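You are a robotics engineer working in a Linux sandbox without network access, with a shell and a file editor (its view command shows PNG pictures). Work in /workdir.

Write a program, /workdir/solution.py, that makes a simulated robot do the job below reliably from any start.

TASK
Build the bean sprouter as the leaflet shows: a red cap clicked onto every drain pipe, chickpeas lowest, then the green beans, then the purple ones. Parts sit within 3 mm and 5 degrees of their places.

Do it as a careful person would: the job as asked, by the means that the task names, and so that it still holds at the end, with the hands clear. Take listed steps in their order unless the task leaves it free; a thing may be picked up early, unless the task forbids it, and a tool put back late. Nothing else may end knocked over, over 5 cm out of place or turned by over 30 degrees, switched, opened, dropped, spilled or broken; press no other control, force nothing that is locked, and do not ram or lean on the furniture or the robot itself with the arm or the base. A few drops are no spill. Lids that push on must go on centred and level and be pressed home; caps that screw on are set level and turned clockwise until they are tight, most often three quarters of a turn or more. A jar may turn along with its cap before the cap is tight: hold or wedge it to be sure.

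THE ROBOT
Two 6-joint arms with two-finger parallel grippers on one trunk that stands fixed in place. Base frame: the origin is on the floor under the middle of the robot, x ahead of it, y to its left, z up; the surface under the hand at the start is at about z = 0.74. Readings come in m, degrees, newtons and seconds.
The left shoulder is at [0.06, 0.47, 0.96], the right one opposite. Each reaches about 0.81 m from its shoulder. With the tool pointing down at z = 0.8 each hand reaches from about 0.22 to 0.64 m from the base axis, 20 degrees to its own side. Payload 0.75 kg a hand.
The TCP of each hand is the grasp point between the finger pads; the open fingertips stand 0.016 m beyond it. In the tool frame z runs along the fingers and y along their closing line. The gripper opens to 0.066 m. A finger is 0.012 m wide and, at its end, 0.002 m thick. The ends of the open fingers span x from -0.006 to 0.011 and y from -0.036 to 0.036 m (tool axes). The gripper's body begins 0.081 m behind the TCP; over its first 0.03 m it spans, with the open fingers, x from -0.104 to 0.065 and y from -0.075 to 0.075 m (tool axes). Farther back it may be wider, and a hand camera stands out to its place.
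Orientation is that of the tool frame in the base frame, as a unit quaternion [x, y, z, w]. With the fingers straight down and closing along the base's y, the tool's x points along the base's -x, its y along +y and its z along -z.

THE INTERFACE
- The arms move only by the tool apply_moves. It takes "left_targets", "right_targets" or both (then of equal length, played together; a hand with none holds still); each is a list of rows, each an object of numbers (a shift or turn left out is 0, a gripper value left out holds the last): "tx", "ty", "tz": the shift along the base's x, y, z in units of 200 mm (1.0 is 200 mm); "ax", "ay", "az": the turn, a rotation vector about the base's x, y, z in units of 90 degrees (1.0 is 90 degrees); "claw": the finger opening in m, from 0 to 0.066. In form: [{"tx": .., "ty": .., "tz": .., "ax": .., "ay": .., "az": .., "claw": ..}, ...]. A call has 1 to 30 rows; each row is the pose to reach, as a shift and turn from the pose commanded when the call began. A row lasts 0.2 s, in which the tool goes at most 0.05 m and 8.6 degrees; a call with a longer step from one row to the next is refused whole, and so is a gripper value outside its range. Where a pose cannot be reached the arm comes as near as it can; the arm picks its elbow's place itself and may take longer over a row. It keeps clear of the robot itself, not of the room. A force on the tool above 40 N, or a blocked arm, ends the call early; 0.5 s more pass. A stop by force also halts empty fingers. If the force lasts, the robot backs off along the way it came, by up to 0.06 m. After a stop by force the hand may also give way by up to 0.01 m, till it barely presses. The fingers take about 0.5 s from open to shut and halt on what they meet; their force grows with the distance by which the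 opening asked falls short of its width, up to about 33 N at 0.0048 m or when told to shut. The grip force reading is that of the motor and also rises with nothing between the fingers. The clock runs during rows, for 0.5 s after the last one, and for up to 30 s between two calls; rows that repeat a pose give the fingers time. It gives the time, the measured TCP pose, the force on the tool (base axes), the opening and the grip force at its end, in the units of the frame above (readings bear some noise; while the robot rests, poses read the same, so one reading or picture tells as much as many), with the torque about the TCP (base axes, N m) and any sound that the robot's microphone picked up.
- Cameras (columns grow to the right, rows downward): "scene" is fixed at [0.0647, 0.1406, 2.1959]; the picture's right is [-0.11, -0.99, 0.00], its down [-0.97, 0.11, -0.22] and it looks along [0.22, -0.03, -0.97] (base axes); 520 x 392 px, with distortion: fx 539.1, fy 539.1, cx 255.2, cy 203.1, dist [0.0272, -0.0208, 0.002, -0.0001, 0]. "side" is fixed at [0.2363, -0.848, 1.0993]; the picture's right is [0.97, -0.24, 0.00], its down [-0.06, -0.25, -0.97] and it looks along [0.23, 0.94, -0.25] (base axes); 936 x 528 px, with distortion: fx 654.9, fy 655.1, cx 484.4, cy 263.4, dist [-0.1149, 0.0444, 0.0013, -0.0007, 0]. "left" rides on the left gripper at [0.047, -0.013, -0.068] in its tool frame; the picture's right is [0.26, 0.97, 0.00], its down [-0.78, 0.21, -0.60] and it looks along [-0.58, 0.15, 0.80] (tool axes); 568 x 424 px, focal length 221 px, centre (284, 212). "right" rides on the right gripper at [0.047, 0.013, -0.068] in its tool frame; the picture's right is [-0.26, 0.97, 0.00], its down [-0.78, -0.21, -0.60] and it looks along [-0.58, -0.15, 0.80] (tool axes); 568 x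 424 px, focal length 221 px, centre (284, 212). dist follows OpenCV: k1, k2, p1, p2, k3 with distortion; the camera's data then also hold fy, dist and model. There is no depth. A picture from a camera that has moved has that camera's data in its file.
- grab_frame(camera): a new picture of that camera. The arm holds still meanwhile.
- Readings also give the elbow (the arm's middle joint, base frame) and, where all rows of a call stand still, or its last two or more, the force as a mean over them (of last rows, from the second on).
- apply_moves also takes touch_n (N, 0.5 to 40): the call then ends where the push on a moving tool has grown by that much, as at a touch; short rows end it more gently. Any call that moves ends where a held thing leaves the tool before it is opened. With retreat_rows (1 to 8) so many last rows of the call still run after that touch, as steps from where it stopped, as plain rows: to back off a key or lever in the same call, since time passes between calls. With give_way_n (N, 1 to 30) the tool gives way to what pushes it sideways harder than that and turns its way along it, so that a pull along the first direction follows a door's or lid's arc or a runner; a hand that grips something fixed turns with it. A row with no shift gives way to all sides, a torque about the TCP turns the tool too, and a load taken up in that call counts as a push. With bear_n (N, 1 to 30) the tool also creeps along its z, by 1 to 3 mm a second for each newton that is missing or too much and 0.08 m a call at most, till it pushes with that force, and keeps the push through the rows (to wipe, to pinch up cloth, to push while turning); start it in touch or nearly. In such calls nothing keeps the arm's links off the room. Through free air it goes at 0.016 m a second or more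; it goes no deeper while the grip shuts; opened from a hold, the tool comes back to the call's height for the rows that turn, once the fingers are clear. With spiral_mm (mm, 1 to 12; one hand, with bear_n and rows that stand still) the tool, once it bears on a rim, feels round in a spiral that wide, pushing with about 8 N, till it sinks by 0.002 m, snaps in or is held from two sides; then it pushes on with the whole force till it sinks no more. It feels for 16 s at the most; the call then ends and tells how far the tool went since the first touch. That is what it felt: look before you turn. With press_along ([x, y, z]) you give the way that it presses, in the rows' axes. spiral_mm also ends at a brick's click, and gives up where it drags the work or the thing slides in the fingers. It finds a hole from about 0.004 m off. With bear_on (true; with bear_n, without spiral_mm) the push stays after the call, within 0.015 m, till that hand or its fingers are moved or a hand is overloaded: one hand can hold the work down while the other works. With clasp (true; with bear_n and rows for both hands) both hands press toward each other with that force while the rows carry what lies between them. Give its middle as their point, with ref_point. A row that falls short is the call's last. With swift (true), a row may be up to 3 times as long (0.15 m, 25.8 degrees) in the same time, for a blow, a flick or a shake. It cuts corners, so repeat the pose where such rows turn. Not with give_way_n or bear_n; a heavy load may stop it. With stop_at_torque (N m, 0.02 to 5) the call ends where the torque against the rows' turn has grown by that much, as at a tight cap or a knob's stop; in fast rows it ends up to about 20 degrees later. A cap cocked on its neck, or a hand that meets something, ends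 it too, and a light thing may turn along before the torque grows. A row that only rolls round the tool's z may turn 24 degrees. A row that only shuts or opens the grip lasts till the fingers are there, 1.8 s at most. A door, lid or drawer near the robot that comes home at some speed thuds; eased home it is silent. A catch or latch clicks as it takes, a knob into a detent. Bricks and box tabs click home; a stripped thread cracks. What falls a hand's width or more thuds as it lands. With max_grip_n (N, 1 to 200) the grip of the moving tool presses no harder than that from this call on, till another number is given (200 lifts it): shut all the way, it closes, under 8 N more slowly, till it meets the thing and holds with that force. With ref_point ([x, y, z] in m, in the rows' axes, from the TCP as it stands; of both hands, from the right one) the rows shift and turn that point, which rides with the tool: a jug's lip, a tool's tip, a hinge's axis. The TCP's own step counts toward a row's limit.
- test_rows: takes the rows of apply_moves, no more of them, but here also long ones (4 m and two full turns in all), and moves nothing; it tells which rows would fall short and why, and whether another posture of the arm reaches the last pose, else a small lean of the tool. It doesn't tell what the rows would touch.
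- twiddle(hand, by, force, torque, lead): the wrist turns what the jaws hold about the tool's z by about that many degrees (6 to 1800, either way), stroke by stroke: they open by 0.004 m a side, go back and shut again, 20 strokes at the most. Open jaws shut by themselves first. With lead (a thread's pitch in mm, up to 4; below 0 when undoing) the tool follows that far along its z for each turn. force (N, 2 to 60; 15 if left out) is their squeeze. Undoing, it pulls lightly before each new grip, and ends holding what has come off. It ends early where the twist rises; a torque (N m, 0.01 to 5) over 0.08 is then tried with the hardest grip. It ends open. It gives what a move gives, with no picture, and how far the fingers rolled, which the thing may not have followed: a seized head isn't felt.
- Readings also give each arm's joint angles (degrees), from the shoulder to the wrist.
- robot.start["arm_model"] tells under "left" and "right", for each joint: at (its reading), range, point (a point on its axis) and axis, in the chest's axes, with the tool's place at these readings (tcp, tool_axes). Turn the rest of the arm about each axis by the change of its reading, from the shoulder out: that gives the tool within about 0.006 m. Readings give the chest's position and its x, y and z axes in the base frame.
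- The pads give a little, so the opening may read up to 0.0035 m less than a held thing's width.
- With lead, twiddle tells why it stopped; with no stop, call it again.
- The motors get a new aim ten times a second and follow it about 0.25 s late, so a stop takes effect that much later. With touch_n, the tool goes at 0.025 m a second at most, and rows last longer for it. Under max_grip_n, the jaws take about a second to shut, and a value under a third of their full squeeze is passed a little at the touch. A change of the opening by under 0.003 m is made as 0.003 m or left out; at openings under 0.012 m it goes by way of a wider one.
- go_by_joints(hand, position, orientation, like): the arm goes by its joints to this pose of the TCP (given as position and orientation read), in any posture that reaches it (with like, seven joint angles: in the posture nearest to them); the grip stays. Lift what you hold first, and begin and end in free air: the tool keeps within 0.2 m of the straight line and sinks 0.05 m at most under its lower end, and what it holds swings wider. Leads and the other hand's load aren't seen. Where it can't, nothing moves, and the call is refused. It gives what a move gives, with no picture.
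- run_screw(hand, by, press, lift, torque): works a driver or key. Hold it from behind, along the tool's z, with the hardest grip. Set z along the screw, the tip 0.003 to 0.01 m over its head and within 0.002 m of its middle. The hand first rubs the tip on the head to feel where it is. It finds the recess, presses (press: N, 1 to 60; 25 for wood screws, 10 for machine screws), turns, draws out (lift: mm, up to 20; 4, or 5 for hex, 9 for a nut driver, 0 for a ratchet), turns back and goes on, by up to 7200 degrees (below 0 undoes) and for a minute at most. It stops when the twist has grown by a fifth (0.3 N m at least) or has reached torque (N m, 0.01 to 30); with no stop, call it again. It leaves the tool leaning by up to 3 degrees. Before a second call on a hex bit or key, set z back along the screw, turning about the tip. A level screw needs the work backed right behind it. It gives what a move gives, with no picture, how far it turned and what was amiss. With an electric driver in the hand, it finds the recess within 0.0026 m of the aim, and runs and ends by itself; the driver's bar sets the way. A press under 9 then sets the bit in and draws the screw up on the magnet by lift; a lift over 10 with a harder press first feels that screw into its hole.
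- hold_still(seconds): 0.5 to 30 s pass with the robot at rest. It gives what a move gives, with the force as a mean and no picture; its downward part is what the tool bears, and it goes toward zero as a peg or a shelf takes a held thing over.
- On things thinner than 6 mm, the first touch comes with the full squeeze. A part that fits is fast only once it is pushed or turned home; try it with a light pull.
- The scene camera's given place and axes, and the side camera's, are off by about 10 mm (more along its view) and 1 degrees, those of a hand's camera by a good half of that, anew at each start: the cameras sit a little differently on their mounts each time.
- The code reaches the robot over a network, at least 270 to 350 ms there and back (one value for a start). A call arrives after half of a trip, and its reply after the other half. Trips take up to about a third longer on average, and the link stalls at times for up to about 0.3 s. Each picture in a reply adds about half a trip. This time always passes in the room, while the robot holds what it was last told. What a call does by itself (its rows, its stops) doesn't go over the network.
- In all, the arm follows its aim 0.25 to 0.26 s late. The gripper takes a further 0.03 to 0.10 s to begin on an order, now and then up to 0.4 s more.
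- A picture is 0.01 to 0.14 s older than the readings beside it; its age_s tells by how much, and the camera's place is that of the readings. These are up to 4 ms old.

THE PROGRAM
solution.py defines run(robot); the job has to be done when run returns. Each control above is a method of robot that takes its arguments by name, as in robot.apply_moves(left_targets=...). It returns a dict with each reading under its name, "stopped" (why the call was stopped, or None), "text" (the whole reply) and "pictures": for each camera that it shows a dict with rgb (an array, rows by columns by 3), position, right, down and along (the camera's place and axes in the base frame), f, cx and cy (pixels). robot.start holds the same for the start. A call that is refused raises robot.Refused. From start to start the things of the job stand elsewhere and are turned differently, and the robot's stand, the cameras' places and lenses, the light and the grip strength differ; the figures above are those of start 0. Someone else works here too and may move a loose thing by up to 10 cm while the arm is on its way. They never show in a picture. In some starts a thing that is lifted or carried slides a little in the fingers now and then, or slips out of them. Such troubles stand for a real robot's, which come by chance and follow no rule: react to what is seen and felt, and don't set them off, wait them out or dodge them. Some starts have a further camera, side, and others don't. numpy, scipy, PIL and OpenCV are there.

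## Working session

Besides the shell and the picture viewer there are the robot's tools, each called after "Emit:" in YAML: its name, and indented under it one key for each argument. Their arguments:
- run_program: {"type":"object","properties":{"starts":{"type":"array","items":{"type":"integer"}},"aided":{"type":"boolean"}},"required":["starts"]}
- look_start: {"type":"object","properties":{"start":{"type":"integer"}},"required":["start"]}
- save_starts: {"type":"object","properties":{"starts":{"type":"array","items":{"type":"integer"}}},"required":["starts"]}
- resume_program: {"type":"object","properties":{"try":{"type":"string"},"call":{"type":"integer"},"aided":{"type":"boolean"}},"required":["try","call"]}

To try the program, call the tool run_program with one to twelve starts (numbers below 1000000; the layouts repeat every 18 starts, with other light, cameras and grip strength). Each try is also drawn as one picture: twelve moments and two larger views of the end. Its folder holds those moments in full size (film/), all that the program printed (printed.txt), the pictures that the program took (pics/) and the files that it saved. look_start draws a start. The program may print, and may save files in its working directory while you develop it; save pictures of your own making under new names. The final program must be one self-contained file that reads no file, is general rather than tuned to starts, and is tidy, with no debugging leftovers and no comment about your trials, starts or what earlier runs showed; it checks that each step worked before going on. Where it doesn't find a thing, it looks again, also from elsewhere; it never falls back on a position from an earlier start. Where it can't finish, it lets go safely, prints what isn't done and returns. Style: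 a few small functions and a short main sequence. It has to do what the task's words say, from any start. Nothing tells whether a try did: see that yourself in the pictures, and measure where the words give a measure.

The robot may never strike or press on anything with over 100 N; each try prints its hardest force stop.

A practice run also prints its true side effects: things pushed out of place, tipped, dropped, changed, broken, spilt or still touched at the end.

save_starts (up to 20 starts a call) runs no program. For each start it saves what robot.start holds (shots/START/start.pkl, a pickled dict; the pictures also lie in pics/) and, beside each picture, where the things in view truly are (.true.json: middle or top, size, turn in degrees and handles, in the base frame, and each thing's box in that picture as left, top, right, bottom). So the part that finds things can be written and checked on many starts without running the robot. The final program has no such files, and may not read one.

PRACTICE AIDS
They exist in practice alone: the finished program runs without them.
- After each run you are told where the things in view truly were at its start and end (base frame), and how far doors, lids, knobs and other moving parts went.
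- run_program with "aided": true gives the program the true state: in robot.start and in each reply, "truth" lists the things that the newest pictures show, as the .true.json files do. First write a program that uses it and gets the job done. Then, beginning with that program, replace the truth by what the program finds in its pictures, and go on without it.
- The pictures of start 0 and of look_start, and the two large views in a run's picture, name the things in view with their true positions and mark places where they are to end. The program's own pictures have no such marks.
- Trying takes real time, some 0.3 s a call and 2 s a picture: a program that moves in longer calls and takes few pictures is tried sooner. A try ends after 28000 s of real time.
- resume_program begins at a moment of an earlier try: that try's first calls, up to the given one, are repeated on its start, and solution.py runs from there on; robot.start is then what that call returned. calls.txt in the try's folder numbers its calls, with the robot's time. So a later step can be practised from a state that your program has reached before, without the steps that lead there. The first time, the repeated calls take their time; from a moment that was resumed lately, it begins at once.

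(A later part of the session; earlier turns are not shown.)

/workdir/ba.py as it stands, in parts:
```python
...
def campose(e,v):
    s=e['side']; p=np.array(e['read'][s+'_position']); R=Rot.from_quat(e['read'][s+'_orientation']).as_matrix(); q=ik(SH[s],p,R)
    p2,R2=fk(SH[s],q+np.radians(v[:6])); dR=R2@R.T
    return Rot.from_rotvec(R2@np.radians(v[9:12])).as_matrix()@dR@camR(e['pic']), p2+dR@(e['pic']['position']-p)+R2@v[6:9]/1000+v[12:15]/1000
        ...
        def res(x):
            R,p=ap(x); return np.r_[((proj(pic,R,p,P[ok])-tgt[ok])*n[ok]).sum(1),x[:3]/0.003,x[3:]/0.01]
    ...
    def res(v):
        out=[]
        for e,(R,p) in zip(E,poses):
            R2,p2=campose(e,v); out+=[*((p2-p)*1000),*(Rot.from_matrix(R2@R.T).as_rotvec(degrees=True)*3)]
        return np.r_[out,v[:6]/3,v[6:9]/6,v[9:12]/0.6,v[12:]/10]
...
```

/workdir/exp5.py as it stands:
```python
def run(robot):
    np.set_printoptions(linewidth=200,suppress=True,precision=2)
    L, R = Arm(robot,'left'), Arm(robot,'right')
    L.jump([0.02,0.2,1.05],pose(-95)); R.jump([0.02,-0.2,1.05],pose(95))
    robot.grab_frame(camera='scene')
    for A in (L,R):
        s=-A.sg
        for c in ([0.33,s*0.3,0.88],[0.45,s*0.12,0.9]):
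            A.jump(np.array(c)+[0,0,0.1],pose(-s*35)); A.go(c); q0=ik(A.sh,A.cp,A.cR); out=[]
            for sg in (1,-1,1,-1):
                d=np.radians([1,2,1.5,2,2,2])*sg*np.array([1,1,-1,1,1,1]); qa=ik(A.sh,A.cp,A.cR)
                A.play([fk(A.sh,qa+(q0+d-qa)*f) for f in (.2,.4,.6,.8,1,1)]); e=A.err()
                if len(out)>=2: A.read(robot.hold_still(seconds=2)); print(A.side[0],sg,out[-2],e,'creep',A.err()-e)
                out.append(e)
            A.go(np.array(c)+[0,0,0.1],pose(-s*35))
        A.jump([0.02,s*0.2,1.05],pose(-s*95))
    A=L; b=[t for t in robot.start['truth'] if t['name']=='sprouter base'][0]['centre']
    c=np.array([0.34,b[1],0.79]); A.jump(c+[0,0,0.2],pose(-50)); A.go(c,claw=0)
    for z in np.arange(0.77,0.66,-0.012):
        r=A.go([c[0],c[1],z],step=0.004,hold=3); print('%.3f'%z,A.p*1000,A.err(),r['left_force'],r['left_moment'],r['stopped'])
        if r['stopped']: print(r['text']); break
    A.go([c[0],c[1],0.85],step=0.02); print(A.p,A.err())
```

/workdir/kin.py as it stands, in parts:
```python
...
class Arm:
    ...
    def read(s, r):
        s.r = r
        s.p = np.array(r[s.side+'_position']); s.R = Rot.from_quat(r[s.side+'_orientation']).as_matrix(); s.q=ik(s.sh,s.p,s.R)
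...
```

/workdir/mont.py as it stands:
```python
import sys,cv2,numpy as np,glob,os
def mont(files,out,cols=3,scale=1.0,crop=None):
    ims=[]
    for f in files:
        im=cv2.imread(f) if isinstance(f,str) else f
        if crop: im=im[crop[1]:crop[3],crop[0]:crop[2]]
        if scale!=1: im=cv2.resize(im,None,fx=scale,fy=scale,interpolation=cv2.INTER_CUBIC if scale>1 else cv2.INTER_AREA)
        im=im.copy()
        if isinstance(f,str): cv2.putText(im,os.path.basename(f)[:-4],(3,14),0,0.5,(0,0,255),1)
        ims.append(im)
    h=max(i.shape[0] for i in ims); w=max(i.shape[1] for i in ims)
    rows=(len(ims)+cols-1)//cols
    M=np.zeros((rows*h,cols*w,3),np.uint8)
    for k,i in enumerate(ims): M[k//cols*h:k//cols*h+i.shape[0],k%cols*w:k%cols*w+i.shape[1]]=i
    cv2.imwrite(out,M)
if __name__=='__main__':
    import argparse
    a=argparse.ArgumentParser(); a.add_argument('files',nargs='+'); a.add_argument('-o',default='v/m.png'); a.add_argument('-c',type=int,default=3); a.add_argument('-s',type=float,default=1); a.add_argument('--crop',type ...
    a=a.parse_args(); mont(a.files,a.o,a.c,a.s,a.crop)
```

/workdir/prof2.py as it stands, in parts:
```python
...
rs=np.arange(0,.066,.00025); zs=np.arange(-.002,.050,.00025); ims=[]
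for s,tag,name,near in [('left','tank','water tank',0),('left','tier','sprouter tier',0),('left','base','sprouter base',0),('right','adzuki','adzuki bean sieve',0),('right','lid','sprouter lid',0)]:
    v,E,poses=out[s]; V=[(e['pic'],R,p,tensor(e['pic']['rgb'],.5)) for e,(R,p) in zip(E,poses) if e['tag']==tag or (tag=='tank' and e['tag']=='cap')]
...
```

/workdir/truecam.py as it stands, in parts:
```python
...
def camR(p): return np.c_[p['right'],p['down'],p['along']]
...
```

View /workdir/v/m.png

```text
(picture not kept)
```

```bash
cd /workdir && mkdir -p src && cat > src/a_head.py <<'EOF'
"""Builds the bean sprouter in the leaflet's order with two soft arms and their cameras."""
from dataclasses import dataclass, replace

import cv2
import numpy as np
from scipy import ndimage
from scipy.optimize import least_squares
from scipy.spatial.transform import Rotation

MM = 0.001
DEG = np.pi / 180
X, Y, Z = np.eye(3)
TABLE, BOARD = 0.740, 0.752
OPEN = 0.066


class Failed(Exception):
    """A step that did not work out."""


def turn(vector):
    """Rotation matrices of rotation vectors."""
    vector = np.asarray(vector, float)
    return Rotation.from_rotvec(vector.reshape(-1, 3)).as_matrix().reshape(vector.shape + (3,))


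def spin(axis, angle):
    return turn(np.multiply.outer(angle, axis))


def rotvec(matrix):
    return Rotation.from_matrix(matrix).as_rotvec()


def norm(vector):
    return np.linalg.norm(vector, axis=-1)


def unit(vector):
    return vector / (norm(vector)[..., None] + 1e-12)


def swing(a, b):
    """The smallest rotation that takes direction a to direction b."""
    axis = np.cross(a, b)
    return turn((unit(axis) if norm(axis) > 1e-9 else X) * angle(a, b))


def angle(a, b):
    return np.arctan2(norm(np.cross(a, b)), a @ b)


# ---------------------------------------------------------------- the parts

@dataclass
class Shape:
    """A round part in mm: circles (r, z) that show as edges, opaque rings (r0, r1, z0, z1)."""
    radius: float
    height: float
    circles: tuple = ()
    solids: tuple = ()
    contrast: float = 8.0


TIER = Shape(56, 44, ((56, 44), (53, 44), (56, 7), (53, 11), (52, 6), (3.4, 18)), contrast=3.0)
SIEVE = Shape(47.5, 28, ((47, 7.5), (47.5, 1), (15, 28), (10.5, 28)), ((0, 47, 0, 7), (0, 15, 0, 28)))
SHAPES = {
    "base": Shape(62, 45, ((57, 45), (53, 45), (53, 6), (62, 0)), ((53, 57, 0, 45),)),
    "tier": TIER,
    "tank": Shape(56, 44, ((56, 44), (53, 44), (56, 7), (53, 11), (3.4, 18)), ((53, 56, 7, 44), (0, 52, 0, 3))),
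    "chickpeas": SIEVE,
    "green beans": SIEVE,
    "purple beans": SIEVE,
    "lid": Shape(57, 36, ((57, 9), (13, 35)), ((0, 57, 6, 9), (0, 13, 22, 35))),
    "cap": Shape(9, 24, ((9, 0), (9, 21), (6, 24))),
}


@dataclass(eq=False)
class Part:
    """A part's place: the middle of its foot (a cap's mouth) and its axis from there up."""
    kind: str
    foot: np.ndarray
    axis: np.ndarray
    quality: float = 0.0

    @property
    def shape(self):
        return SHAPES[self.kind]

    @property
    def top(self):
        return self.foot + self.axis * self.shape.height * MM

    @property
    def middle(self):
        return (self.foot + self.top) / 2

    def moved(self, rotation, shift):
        return replace(self, foot=rotation @ self.foot + shift, axis=rotation @ self.axis)

    def outline(self, count):
        """Points on the part's circles, and the circles' directions there."""
        frame = swing(Z, self.axis)
        around = np.linspace(0, 2 * np.pi, count, endpoint=False)
        out = np.c_[np.cos(around), np.sin(around)] @ frame[:, :2].T
        points = [self.foot + (r * out + z * self.axis) * MM for r, z in self.shape.circles]
        return np.array(points), np.cross(self.axis, out)

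    def hides(self, points, eye):
        """Which of the points lie behind the part's opaque rings, as seen from the eye."""
        frame = swing(Z, self.axis)
        start = (points - self.foot) @ frame / MM
        ray = (eye - points) @ frame / MM
        flat = ray[..., :2] / np.maximum(ray[..., 2:], 1e-6)
        nearest = start[..., 2] - (start[..., :2] * flat).sum(-1) / ((flat ** 2).sum(-1) + 1e-9)
        hidden = np.zeros(points.shape[:-1], bool)
        for r0, r1, z0, z1 in self.shape.solids:
            low = np.maximum(start[..., 2] + 1.0, z0)
            at = [norm(start[..., :2] + flat * (z - start[..., 2])[..., None])
                  for z in (low, np.full_like(low, z1), np.clip(nearest, low, z1))]
            hidden |= (low < z1) & (at[2] < r1 - 0.1) & (np.maximum(at[0], at[1]) > r0 + 0.1)
        return hidden
EOF
cat > src/b_view.py <<'EOF'


# ---------------------------------------------------------------- pictures

class View:
    """A picture with the camera's place; `free` marks what the fingers do not cover."""

    def __init__(self, picture, rotation=np.eye(3), position=None):
        rgb = picture["rgb"]
        self.focal = np.array([picture["f"], picture.get("fy", picture["f"])])
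        self.centre = np.array([picture["cx"], picture["cy"]])
        if "dist" in picture:
            lens = np.r_[np.c_[np.diag(self.focal), self.centre], [Z]]
            rgb = cv2.undistort(rgb, lens, np.array(picture["dist"], float))
        self.rgb = rgb.astype(np.float32)
        self.axes = rotation @ np.c_[picture["right"], picture["down"], picture["along"]]
        self.eye = np.array(picture["position"] if position is None else position)
        smooth = cv2.GaussianBlur(self.rgb, (0, 0), 1.0)
        bright = smooth.max(2)
        dark = (bright < 0.33 * np.percentile(bright, 95)) & (np.ptp(smooth, axis=2) < 0.4 * bright + 8)
        dark = ndimage.binary_opening(np.pad(dark, 3, mode="edge"), iterations=2)[3:-3, 3:-3]
        labels, _ = ndimage.label(dark)
        fingers = dark & np.isin(labels, labels[-1])
        self.free = ~ndimage.binary_dilation(fingers, iterations=3, border_value=1)

    def project(self, points):
        local = (points - self.eye) @ self.axes
        return local[..., :2] / np.maximum(local[..., 2:], 1e-3) * self.focal + self.centre

    def on_level(self, pixel, z):
        """Where the ray through a pixel meets the level z."""
        ray = self.axes @ np.r_[(pixel - self.centre) / self.focal, 1]
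        return self.eye + ray * (z - self.eye[2]) / ray[2]

    def sees(self, pixels):
        return sample(self.free.astype(np.float32), pixels) > 0.99


def sample(image, pixels):
    pixels = np.clip(pixels, -9, 9999).astype(np.float32)
    return cv2.remap(image, pixels[..., 0], pixels[..., 1], cv2.INTER_LINEAR)


def edge_strips(view, pixels, normals, offsets, blur):
    """How sharply the colour changes across each circle, at offsets along its normals."""
    count = len(pixels[0])
    across = pixels[..., None, :] + offsets[:, None] * normals[..., None, :]
    across = across.reshape(-1, len(offsets), 2)
    seen = view.sees(across).reshape(-1, count, len(offsets))
    colour = sample(cv2.GaussianBlur(view.rgb, (0, 0), blur), across).reshape(seen.shape + (3,))
    slope = np.gradient(colour, offsets, axis=2) * seen[..., None]
    slope = ndimage.uniform_filter1d(slope, 5, axis=1, mode="wrap")
    return (norm(slope) * seen).reshape(-1, len(offsets)), seen.reshape(-1, len(offsets))


def fit_round(view, guess, spread, held=None):
    """Fits a part's circles to the picture; spread is the guess's doubt (across, along, lean)."""
    rng = np.random.default_rng(0)
    sigma = np.array([spread[0], spread[0], spread[1], spread[2], spread[2]])
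    frame = swing(Z, guess.axis)
    pivot = guess.shape.circles[0][1] * MM

    def posed(change):
        axis = turn(frame[:, :2] @ change[3:]) @ guess.axis
        return replace(guess, foot=guess.foot + frame @ change[:3] + (guess.axis - axis) * pivot, axis=axis)

    def linearised(change):
        part = posed(change)
        points, along = part.outline(180)
        pixels = view.project(points)
        normals = unit(view.project(points + 1e-4 * along) - pixels)[..., ::-1] * [1, -1]
        shifts = [view.project(posed(change + 1e-5 * step).outline(180)[0]) - pixels for step in np.eye(5)]
        slopes = np.stack([(shift * normals).sum(-1).ravel() * 1e5 for shift in shifts], 1)
        shown = ~part.hides(points, view.eye) & view.sees(pixels)
        if held is not None:
            shown &= ~held.hides(points, view.eye)
        return pixels, normals, slopes, shown.ravel()

    change, search = np.zeros(5), sigma.copy()
    while True:
        pixels, normals, slopes, shown = linearised(change)
        if shown.sum() < 40:
            return replace(guess, quality=0.0)
        reach = max(np.median(norm(slopes[shown] * search)), 1.0)
        blur = max(reach / 8, 0.7)
        offsets = np.linspace(-3 * reach - 5, 3 * reach + 5, 121)
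        strips, seen = edge_strips(view, pixels, normals, offsets, blur)
        strips = strips * blur / (strips * blur + guess.shape.contrast)
        width = (4 * blur + 2) / (offsets[1] - offsets[0])
        strips = (strips - ndimage.gaussian_filter1d(strips, width, axis=1)) * seen
        rows = np.flatnonzero(shown)[::3]
        tries = rng.normal(size=(4000, 5)) * search
        for shrink in 0.4 * 0.7 ** np.arange(6):
            columns = np.interp(tries @ slopes[rows].T, offsets, np.arange(121)).round().astype(int)
            score = strips[rows, columns].mean(1) - 0.002 * (((change + tries) / sigma) ** 2).sum(1)
            best = tries[np.argsort(-score)[:30]]
            tries = np.r_[best, np.repeat(best, 25, 0) + rng.normal(size=(750, 5)) * search * shrink]
        change = change + best[0]
        if reach < 3:
            break
        search = np.minimum(search, 0.3 * reach / np.sqrt((slopes[shown] ** 2).mean(0)))
    offsets = np.linspace(-2, 2, 17)
    for _ in range(3):
        pixels, normals, slopes, shown = linearised(change)
        strips, _ = edge_strips(view, pixels, normals, offsets, 0.6)
        peak, strength = offsets[strips.argmax(1)], strips.max(1)
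        weight = shown * (abs(peak) < 2) * strength / (strength + guess.shape.contrast)
        pull = weight / (1 + (peak / 0.8) ** 2) / 10
        system = (slopes.T * pull) @ slopes + np.diag(sigma ** -2)
        change = change + np.linalg.solve(system, slopes.T @ (pull * peak) - change / sigma ** 2)
    quality = (weight * (abs(peak) <= 1)).sum() / max(shown.sum(), 150)
    return replace(posed(change), quality=quality)
EOF
cat > dev.py <<'EOF'
import glob,pickle,json,sys,time
for f in sorted(glob.glob('/workdir/src/*.py')): exec(compile(open(f).read(),f,'exec'))
from mont import mont
np.set_printoptions(linewidth=200,suppress=True,precision=2)
NAMES={'sprouter base':'base','sprouter tier':'tier','water tank':'tank','chickpea sieve':'chickpeas','mung bean sieve':'green beans','adzuki bean sieve':'purple beans','sprouter lid':'lid','siphon cap':'cap'}
def tpart(t):
    k=NAMES[t['name']]; return Part(k,np.array(t['centre'])*[1,1,0]+Z*t['foot_top_z'][0],Z.copy())
def draw(view,parts,scale=1,crop=None):
    im=cv2.resize(view.rgb[:,:,::-1].astype(np.uint8),None,fx=scale,fy=scale,interpolation=cv2.INTER_CUBIC)
    for p in parts:
        P=p.outline(40)[0]; uv=view.project(P); ok=~p.hides(P,view.eye)
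        for u in uv[ok]: cv2.circle(im,tuple(np.clip((u+.5)*scale-.5,-99,9999).round().astype(int)),1,(255,0,255) if p.kind!='cap' else (0,255,0),-1)
    if crop is not None: im=im[crop[1]*scale:crop[3]*scale,crop[0]*scale:crop[2]*scale]
    return im
EOF
cat > t1.py <<'EOF'
from dev import *
import ba
out,T=pickle.load(open('ba0.pkl','rb')); rng=np.random.default_rng(1); ims=[]
for s,tag,name in [('left','tank','water tank'),('left','tier','sprouter tier'),('left','base','sprouter base'),('right','adzuki','adzuki bean sieve'),('right','lid','sprouter lid')]:
    v,E,poses=out[s]; res=[]; t0=time.time()
    for e in E:
        if e['tag']!=tag: continue
        R,p=ba.campose(e,v); view=View(e['pic'],R@ba.camR(e['pic']).T,p)
        t=tpart(min([t for t in T if t['name']==name],key=lambda t:norm(np.array(t['centre'])-p)))
        row=[]
        for sp in ((.003,.002,1*DEG),(.015,.003,1*DEG),(.02,.01,5*DEG)):
            g=replace(t,foot=t.foot+rng.normal(size=3)*[sp[0],sp[0],sp[1]],axis=unit(Z+rng.normal(size=3)*sp[2]))
            f=fit_round(view,g,sp); row+=[*((f.top-t.top)*1000),*(f.axis[:2]/DEG),f.quality]
        res.append(row)
    print(tag,(time.time()-t0)/len(res)/3); print(np.round(res,1)[:6]); ims.append(draw(view,[f]))
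mont(ims,'v/m.png',3)
EOF
python3 t1.py
```

```text
tank 0.2749735955838804
[[  0.2   0.3   0.1  -0.   -0.    0.8   0.3   0.3   0.2   0.2  -0.2   0.8   0.3   0.3   0.2   0.2  -0.2   0.8]
 [  0.8  -0.1   0.5  -0.   -0.2   0.7 -37.  -21.6   1.   -0.6   0.5   0.3  43.8 -46.4  20.9  14.8  -5.1   0.3]
 [  0.    0.7  -0.3   0.1  -0.7   0.7   0.    1.   -0.4   0.1  -0.2   0.7   0.    1.   -0.4   0.1  -0.2   0.7]
 [  0.4   0.3   0.3   0.1  -0.3   0.8   0.3   0.5   0.2  -0.2   0.    0.8   0.4   0.5   0.3   0.1   0.    0.8]
 [  0.3   0.9   0.4   0.3  -0.3   0.7   0.3   0.9   0.4   0.2  -0.4   0.7   0.4   0.9   0.3   0.2  -0.2   0.7]
 [  0.2   0.6   0.5  -0.    0.6   0.7   0.3   0.3   0.4   0.1  -0.1   0.7   0.3   0.4   0.5   0.1   0.2   0.7]]
tier 0.42193699766088416
[[ 0.2 -0.8  1.1  0.2  0.2  0.7  0.2 -0.9  1.1  0.1  0.   0.7  0.2 -0.9  1.1  0.1  0.   0.7]
 [ 1.  -0.8  1.5  0.2  0.4  0.6  0.8 -0.9  1.6 -0.1  0.2  0.7  0.8 -0.9  1.6 -0.2  0.2  0.6]
 [-0.2 -0.6  1.   0.6 -0.1  0.7 -0.2 -0.5  1.   0.5  0.   0.7 -0.4 -0.4  1.   0.2  0.2  0.7]
 [ 0.2 -0.5  1.1 -0.1  0.2  0.7  0.1 -0.6  1.1 -0.1  0.1  0.7  0.2 -0.5  1.1 -0.1  0.2  0.7]
 [ 0.  -0.3  0.9 -0.1  0.   0.7 -0.  -0.2  0.9 -0.3  0.3  0.7 -0.  -0.3  1.  -0.1  0.1  0.7]
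 [-0.2 -1.1  1.3 -0.4  0.2  0.7 -0.1 -1.2  1.3 -0.3  0.1  0.7 -0.2 -0.9  1.3 -0.5  0.5  0.7]]
base 0.2073592874738905
[[ -0.6   0.7  -1.    0.2  -0.8   0.6  -0.7   0.8  -1.   -0.1  -0.5   0.6  -1.2  -3.4 -49.8   0.2 -10.4   0.3]
 [ -0.5   0.8  -0.4   0.2  -0.1   0.6  -0.5   0.8  -0.3  -0.5   0.1   0.5  -0.5   0.8  -0.4  -0.   -0.1   0.6]
 [ -0.4   1.1  -0.9   0.3   0.1   0.7  -0.3   1.3  -1.    0.5   0.7   0.7  -0.4   1.1  -0.9   0.3   0.2   0.7]
 [ -0.7   1.2  -0.7   0.2  -0.3   0.7  -0.7   1.2  -0.8   0.2  -0.2   0.7  -0.7   1.1  -0.9  -0.1  -0.4   0.7]
 [ -0.3   0.8  -0.9   0.3  -0.6   0.7   3.2   3.1  -5.7  -0.8   0.    0.4  -0.4   0.9  -0.9   0.1  -0.3   0.7]
 [ -1.    1.1  -1.3  -0.    0.    0.6  -0.9   1.1  -1.4   0.1  -0.2   0.7  -0.9   1.1  -1.4   0.1  -0.2   0.7]]
adzuki 0.22921672573796026
[[  0.7  -0.7  -1.6  -0.8   0.6   0.7 -18.9 -16.3  -1.   -0.1   0.9   0.3   0.7  -0.7  -1.7  -0.8   0.8   0.7]
 [  0.2  -0.6  -0.   -0.7  -0.    0.7   0.2  -0.4   0.1  -0.    0.8   0.7  29.    1.  -12.7   9.9   8.1   0.4]
 [ -0.4   0.7  -0.2  -0.2   0.1   0.8  -0.3   0.7  -0.4   0.1   0.2   0.8  -0.3   0.7  -0.4   0.    0.2   0.8]
 [  0.7   0.2  -1.1  -0.9  -0.4   0.7   0.7   0.3  -1.2  -0.7  -0.1   0.7   0.8   0.2  -1.2  -0.7  -0.3   0.7]
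 [  0.6  -0.2  -0.3  -0.2   0.    0.6   0.5  -0.3  -0.2  -0.7  -0.3   0.6   0.6  -0.2  -0.4  -0.6  -0.    0.6]
 [ -0.   -0.   -0.3  -0.4   0.1   0.8 -11.4 -22.5  -0.3  -0.6  -0.8   0.3   0.1  -0.   -0.6  -0.1   0.3   0.8]]
lid 0.13279885715908474
[[ 0.4  0.9 -0.   0.1 -0.   0.8  0.3  0.9  0.1 -0.1 -0.   0.8  0.2  0.9 -0.  -0.2  0.1  0.8]
 [ 0.2 -0.2  0.  -0.   0.2  0.8  0.1 -0.1  0.2  0.   0.1  0.8  0.2 -0.1  0.  -0.1  0.4  0.8]
 [ 0.6  1.4  1.3  0.2 -0.3  0.8  0.7  1.3  1.5  0.3 -0.4  0.8  0.7  1.2  1.5  0.2 -0.5  0.8]
 [ 0.1  0.1  0.2 -0.4 -0.6  0.7  0.1  0.3  0.2 -0.4 -0.1  0.7  0.1  0.1  0.2 -0.4 -0.5  0.7]
 [ 0.2  0.  -0.2 -0.1 -0.8  0.8  0.1  0.2 -0.1  0.  -0.4  0.8  0.1  0.2 -0.3 -0.  -0.4  0.7]
 [ 0.   0.8  1.2 -0.2  0.1  0.8  0.1  0.7  1.3  0.  -0.1  0.8  0.   0.7  1.3 -0.1 -0.   0.8]]
```

```bash
cd /workdir; ls; echo ------; cat src/a_head.py; echo ------; cat src/b_view.py
```

```text
ba.py
ba0.pkl
base.py
dev.py
exp1.py
exp2.py
exp3.py
exp4.py
exp5.py
fric.py
hull.py
kin.py
kinfit.py
mont.py
pics
prof2.py
profile_rz.py
runs
runs_003_start0.cam
runs_003_start6.cam
shots
showrec.py
solution.py
src
start0
t1.py
truecam.py
v
------
"""Builds the bean sprouter in the leaflet's order with two soft arms and their cameras."""
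from dataclasses import dataclass, replace

import cv2
import numpy as np
from scipy import ndimage
from scipy.optimize import least_squares
from scipy.spatial.transform import Rotation

MM = 0.001
DEG = np.pi / 180
X, Y, Z = np.eye(3)
TABLE, BOARD = 0.740, 0.752
OPEN = 0.066


class Failed(Exception):
    """A step that did not work out."""


def turn(vector):
    """Rotation matrices of rotation vectors."""
    vector = np.asarray(vector, float)
    return Rotation.from_rotvec(vector.reshape(-1, 3)).as_matrix().reshape(vector.shape + (3,))


def spin(axis, angle):
    return turn(np.multiply.outer(angle, axis))


def rotvec(matrix):
    return Rotation.from_matrix(matrix).as_rotvec()


def norm(vector):
    return np.linalg.norm(vector, axis=-1)


def unit(vector):
    return vector / (norm(vector)[..., None] + 1e-12)


def swing(a, b):
    """The smallest rotation that takes direction a to direction b."""
    axis = np.cross(a, b)
    return turn((unit(axis) if norm(axis) > 1e-9 else X) * angle(a, b))


def angle(a, b):
    return np.arctan2(norm(np.cross(a, b)), a @ b)


# ---------------------------------------------------------------- the parts

@dataclass
class Shape:
    """A round part in mm: circles (r, z) that show as edges, opaque rings (r0, r1, z0, z1)."""
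    radius: float
    height: float
    circles: tuple = ()
    solids: tuple = ()
    contrast: float = 8.0


TIER = Shape(56, 44, ((56, 44), (53, 44), (56, 7), (53, 11), (52, 6), (3.4, 18)), contrast=3.0)
SIEVE = Shape(47.5, 28, ((47, 7.5), (47.5, 1), (15, 28), (10.5, 28)), ((0, 47, 0, 7), (0, 15, 0, 28)))
SHAPES = {
    "base": Shape(62, 45, ((57, 45), (53, 45), (53, 6), (62, 0)), ((53, 57, 0, 45),)),
    "tier": TIER,
    "tank": Shape(56, 44, ((56, 44), (53, 44), (56, 7), (53, 11), (3.4, 18)), ((53, 56, 7, 44), (0, 52, 0, 3))),
    "chickpeas": SIEVE,
    "green beans": SIEVE,
    "purple beans": SIEVE,
    "lid": Shape(57, 36, ((57, 9), (13, 35)), ((0, 57, 6, 9), (0, 13, 22, 35))),
    "cap": Shape(9, 24, ((9, 0), (9, 21), (6, 24))),
}


@dataclass(eq=False)
class Part:
    """A part's place: the middle of its foot (a cap's mouth) and its axis from there up."""
    kind: str
    foot: np.ndarray
    axis: np.ndarray
    quality: float = 0.0

    @property
    def shape(self):
        return SHAPES[self.kind]

    @property
    def top(self):
        return self.foot + self.axis * self.shape.height * MM

    @property
    def middle(self):
        return (self.foot + self.top) / 2

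    def moved(self, rotation, shift):
        return replace(self, foot=rotation @ self.foot + shift, axis=rotation @ self.axis)

    def outline(self, count):
        """Points on the part's circles, and the circles' directions there."""
        frame = swing(Z, self.axis)
        around = np.linspace(0, 2 * np.pi, count, endpoint=False)
        out = np.c_[np.cos(around), np.sin(around)] @ frame[:, :2].T
        points = [self.foot + (r * out + z * self.axis) * MM for r, z in self.shape.circles]
        return np.array(points), np.cross(self.axis, out)

    def hides(self, points, eye):
        """Which of the points lie behind the part's opaque rings, as seen from the eye."""
        frame = swing(Z, self.axis)
        start = (points - self.foot) @ frame / MM
        ray = (eye - points) @ frame / MM
        flat = ray[..., :2] / np.maximum(ray[..., 2:], 1e-6)
        nearest = start[..., 2] - (start[..., :2] * flat).sum(-1) / ((flat ** 2).sum(-1) + 1e-9)
        hidden = np.zeros(points.shape[:-1], bool)
        for r0, r1, z0, z1 in self.shape.solids:
            low = np.maximum(start[..., 2] + 1.0, z0)
            at = [norm(start[..., :2] + flat * (z - start[..., 2])[..., None])
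                  for z in (low, np.full_like(low, z1), np.clip(nearest, low, z1))]
            hidden |= (low < z1) & (at[2] < r1 - 0.1) & (np.maximum(at[0], at[1]) > r0 + 0.1)
        return hidden
------


# ---------------------------------------------------------------- pictures

class View:
    """A picture with the camera's place; `free` marks what the fingers do not cover."""

    def __init__(self, picture, rotation=np.eye(3), position=None):
        rgb = picture["rgb"]
        self.focal = np.array([picture["f"], picture.get("fy", picture["f"])])
        self.centre = np.array([picture["cx"], picture["cy"]])
        if "dist" in picture:
            lens = np.r_[np.c_[np.diag(self.focal), self.centre], [Z]]
            rgb = cv2.undistort(rgb, lens, np.array(picture["dist"], float))
        self.rgb = rgb.astype(np.float32)
        self.axes = rotation @ np.c_[picture["right"], picture["down"], picture["along"]]
        self.eye = np.array(picture["position"] if position is None else position)
        smooth = cv2.GaussianBlur(self.rgb, (0, 0), 1.0)
        bright = smooth.max(2)
        dark = (bright < 0.33 * np.percentile(bright, 95)) & (np.ptp(smooth, axis=2) < 0.4 * bright + 8)
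        dark = ndimage.binary_opening(np.pad(dark, 3, mode="edge"), iterations=2)[3:-3, 3:-3]
        labels, _ = ndimage.label(dark)
        fingers = dark & np.isin(labels, labels[-1])
        self.free = ~ndimage.binary_dilation(fingers, iterations=3, border_value=1)

    def project(self, points):
        local = (points - self.eye) @ self.axes
        return local[..., :2] / np.maximum(local[..., 2:], 1e-3) * self.focal + self.centre

    def on_level(self, pixel, z):
        """Where the ray through a pixel meets the level z."""
        ray = self.axes @ np.r_[(pixel - self.centre) / self.focal, 1]
        return self.eye + ray * (z - self.eye[2]) / ray[2]

    def sees(self, pixels):
        return sample(self.free.astype(np.float32), pixels) > 0.99


def sample(image, pixels):
    pixels = np.clip(pixels, -9, 9999).astype(np.float32)
    return cv2.remap(image, pixels[..., 0], pixels[..., 1], cv2.INTER_LINEAR)


def edge_strips(view, pixels, normals, offsets, blur):
    """How sharply the colour changes across each circle, at offsets along its normals."""
    count = len(pixels[0])
    across = pixels[..., None, :] + offsets[:, None] * normals[..., None, :]
    across = across.reshape(-1, len(offsets), 2)
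    seen = view.sees(across).reshape(-1, count, len(offsets))
    colour = sample(cv2.GaussianBlur(view.rgb, (0, 0), blur), across).reshape(seen.shape + (3,))
    slope = np.gradient(colour, offsets, axis=2) * seen[..., None]
    slope = ndimage.uniform_filter1d(slope, 5, axis=1, mode="wrap")
    return (norm(slope) * seen).reshape(-1, len(offsets)), seen.reshape(-1, len(offsets))


def fit_round(view, guess, spread, held=None):
    """Fits a part's circles to the picture; spread is the guess's doubt (across, along, lean)."""
    rng = np.random.default_rng(0)
    sigma = np.array([spread[0], spread[0], spread[1], spread[2], spread[2]])
    frame = swing(Z, guess.axis)
    pivot = guess.shape.circles[0][1] * MM

    def posed(change):
        axis = turn(frame[:, :2] @ change[3:]) @ guess.axis
        return replace(guess, foot=guess.foot + frame @ change[:3] + (guess.axis - axis) * pivot, axis=axis)

    def linearised(change):
        part = posed(change)
        points, along = part.outline(180)
        pixels = view.project(points)
        normals = unit(view.project(points + 1e-4 * along) - pixels)[..., ::-1] * [1, -1]
        shifts = [view.project(posed(change + 1e-5 * step).outline(180)[0]) - pixels for step in np.eye(5)]
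        slopes = np.stack([(shift * normals).sum(-1).ravel() * 1e5 for shift in shifts], 1)
        shown = ~part.hides(points, view.eye) & view.sees(pixels)
        if held is not None:
            shown &= ~held.hides(points, view.eye)
        return pixels, normals, slopes, shown.ravel()

    change, search = np.zeros(5), sigma.copy()
    while True:
        pixels, normals, slopes, shown = linearised(change)
        if shown.sum() < 40:
            return replace(guess, quality=0.0)
        reach = max(np.median(norm(slopes[shown] * search)), 1.0)
        blur = max(reach / 8, 0.7)
        offsets = np.linspace(-3 * reach - 5, 3 * reach + 5, 121)
        strips, seen = edge_strips(view, pixels, normals, offsets, blur)
        strips = strips * blur / (strips * blur + guess.shape.contrast)
        width = (4 * blur + 2) / (offsets[1] - offsets[0])
        strips = (strips - ndimage.gaussian_filter1d(strips, width, axis=1)) * seen
        rows = np.flatnonzero(shown)[::3]
        tries = rng.normal(size=(4000, 5)) * search
        for shrink in 0.4 * 0.7 ** np.arange(6):
            columns = np.interp(tries @ slopes[rows].T, offsets, np.arange(121)).round().astype(int)
            score = strips[rows, columns].mean(1) - 0.002 * (((change + tries) / sigma) ** 2).sum(1)
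            best = tries[np.argsort(-score)[:30]]
            tries = np.r_[best, np.repeat(best, 25, 0) + rng.normal(size=(750, 5)) * search * shrink]
        change = change + best[0]
        if reach < 3:
            break
        search = np.minimum(search, 0.3 * reach / np.sqrt((slopes[shown] ** 2).mean(0)))
    offsets = np.linspace(-2, 2, 17)
    for _ in range(3):
        pixels, normals, slopes, shown = linearised(change)
        strips, _ = edge_strips(view, pixels, normals, offsets, 0.6)
        peak, strength = offsets[strips.argmax(1)], strips.max(1)
        weight = shown * (abs(peak) < 2) * strength / (strength + guess.shape.contrast)
        pull = weight / (1 + (peak / 0.8) ** 2) / 10
        system = (slopes.T * pull) @ slopes + np.diag(sigma ** -2)
        change = change + np.linalg.solve(system, slopes.T @ (pull * peak) - change / sigma ** 2)
    quality = (weight * (abs(peak) <= 1)).sum() / max(shown.sum(), 150)
    return replace(posed(change), quality=quality)
```

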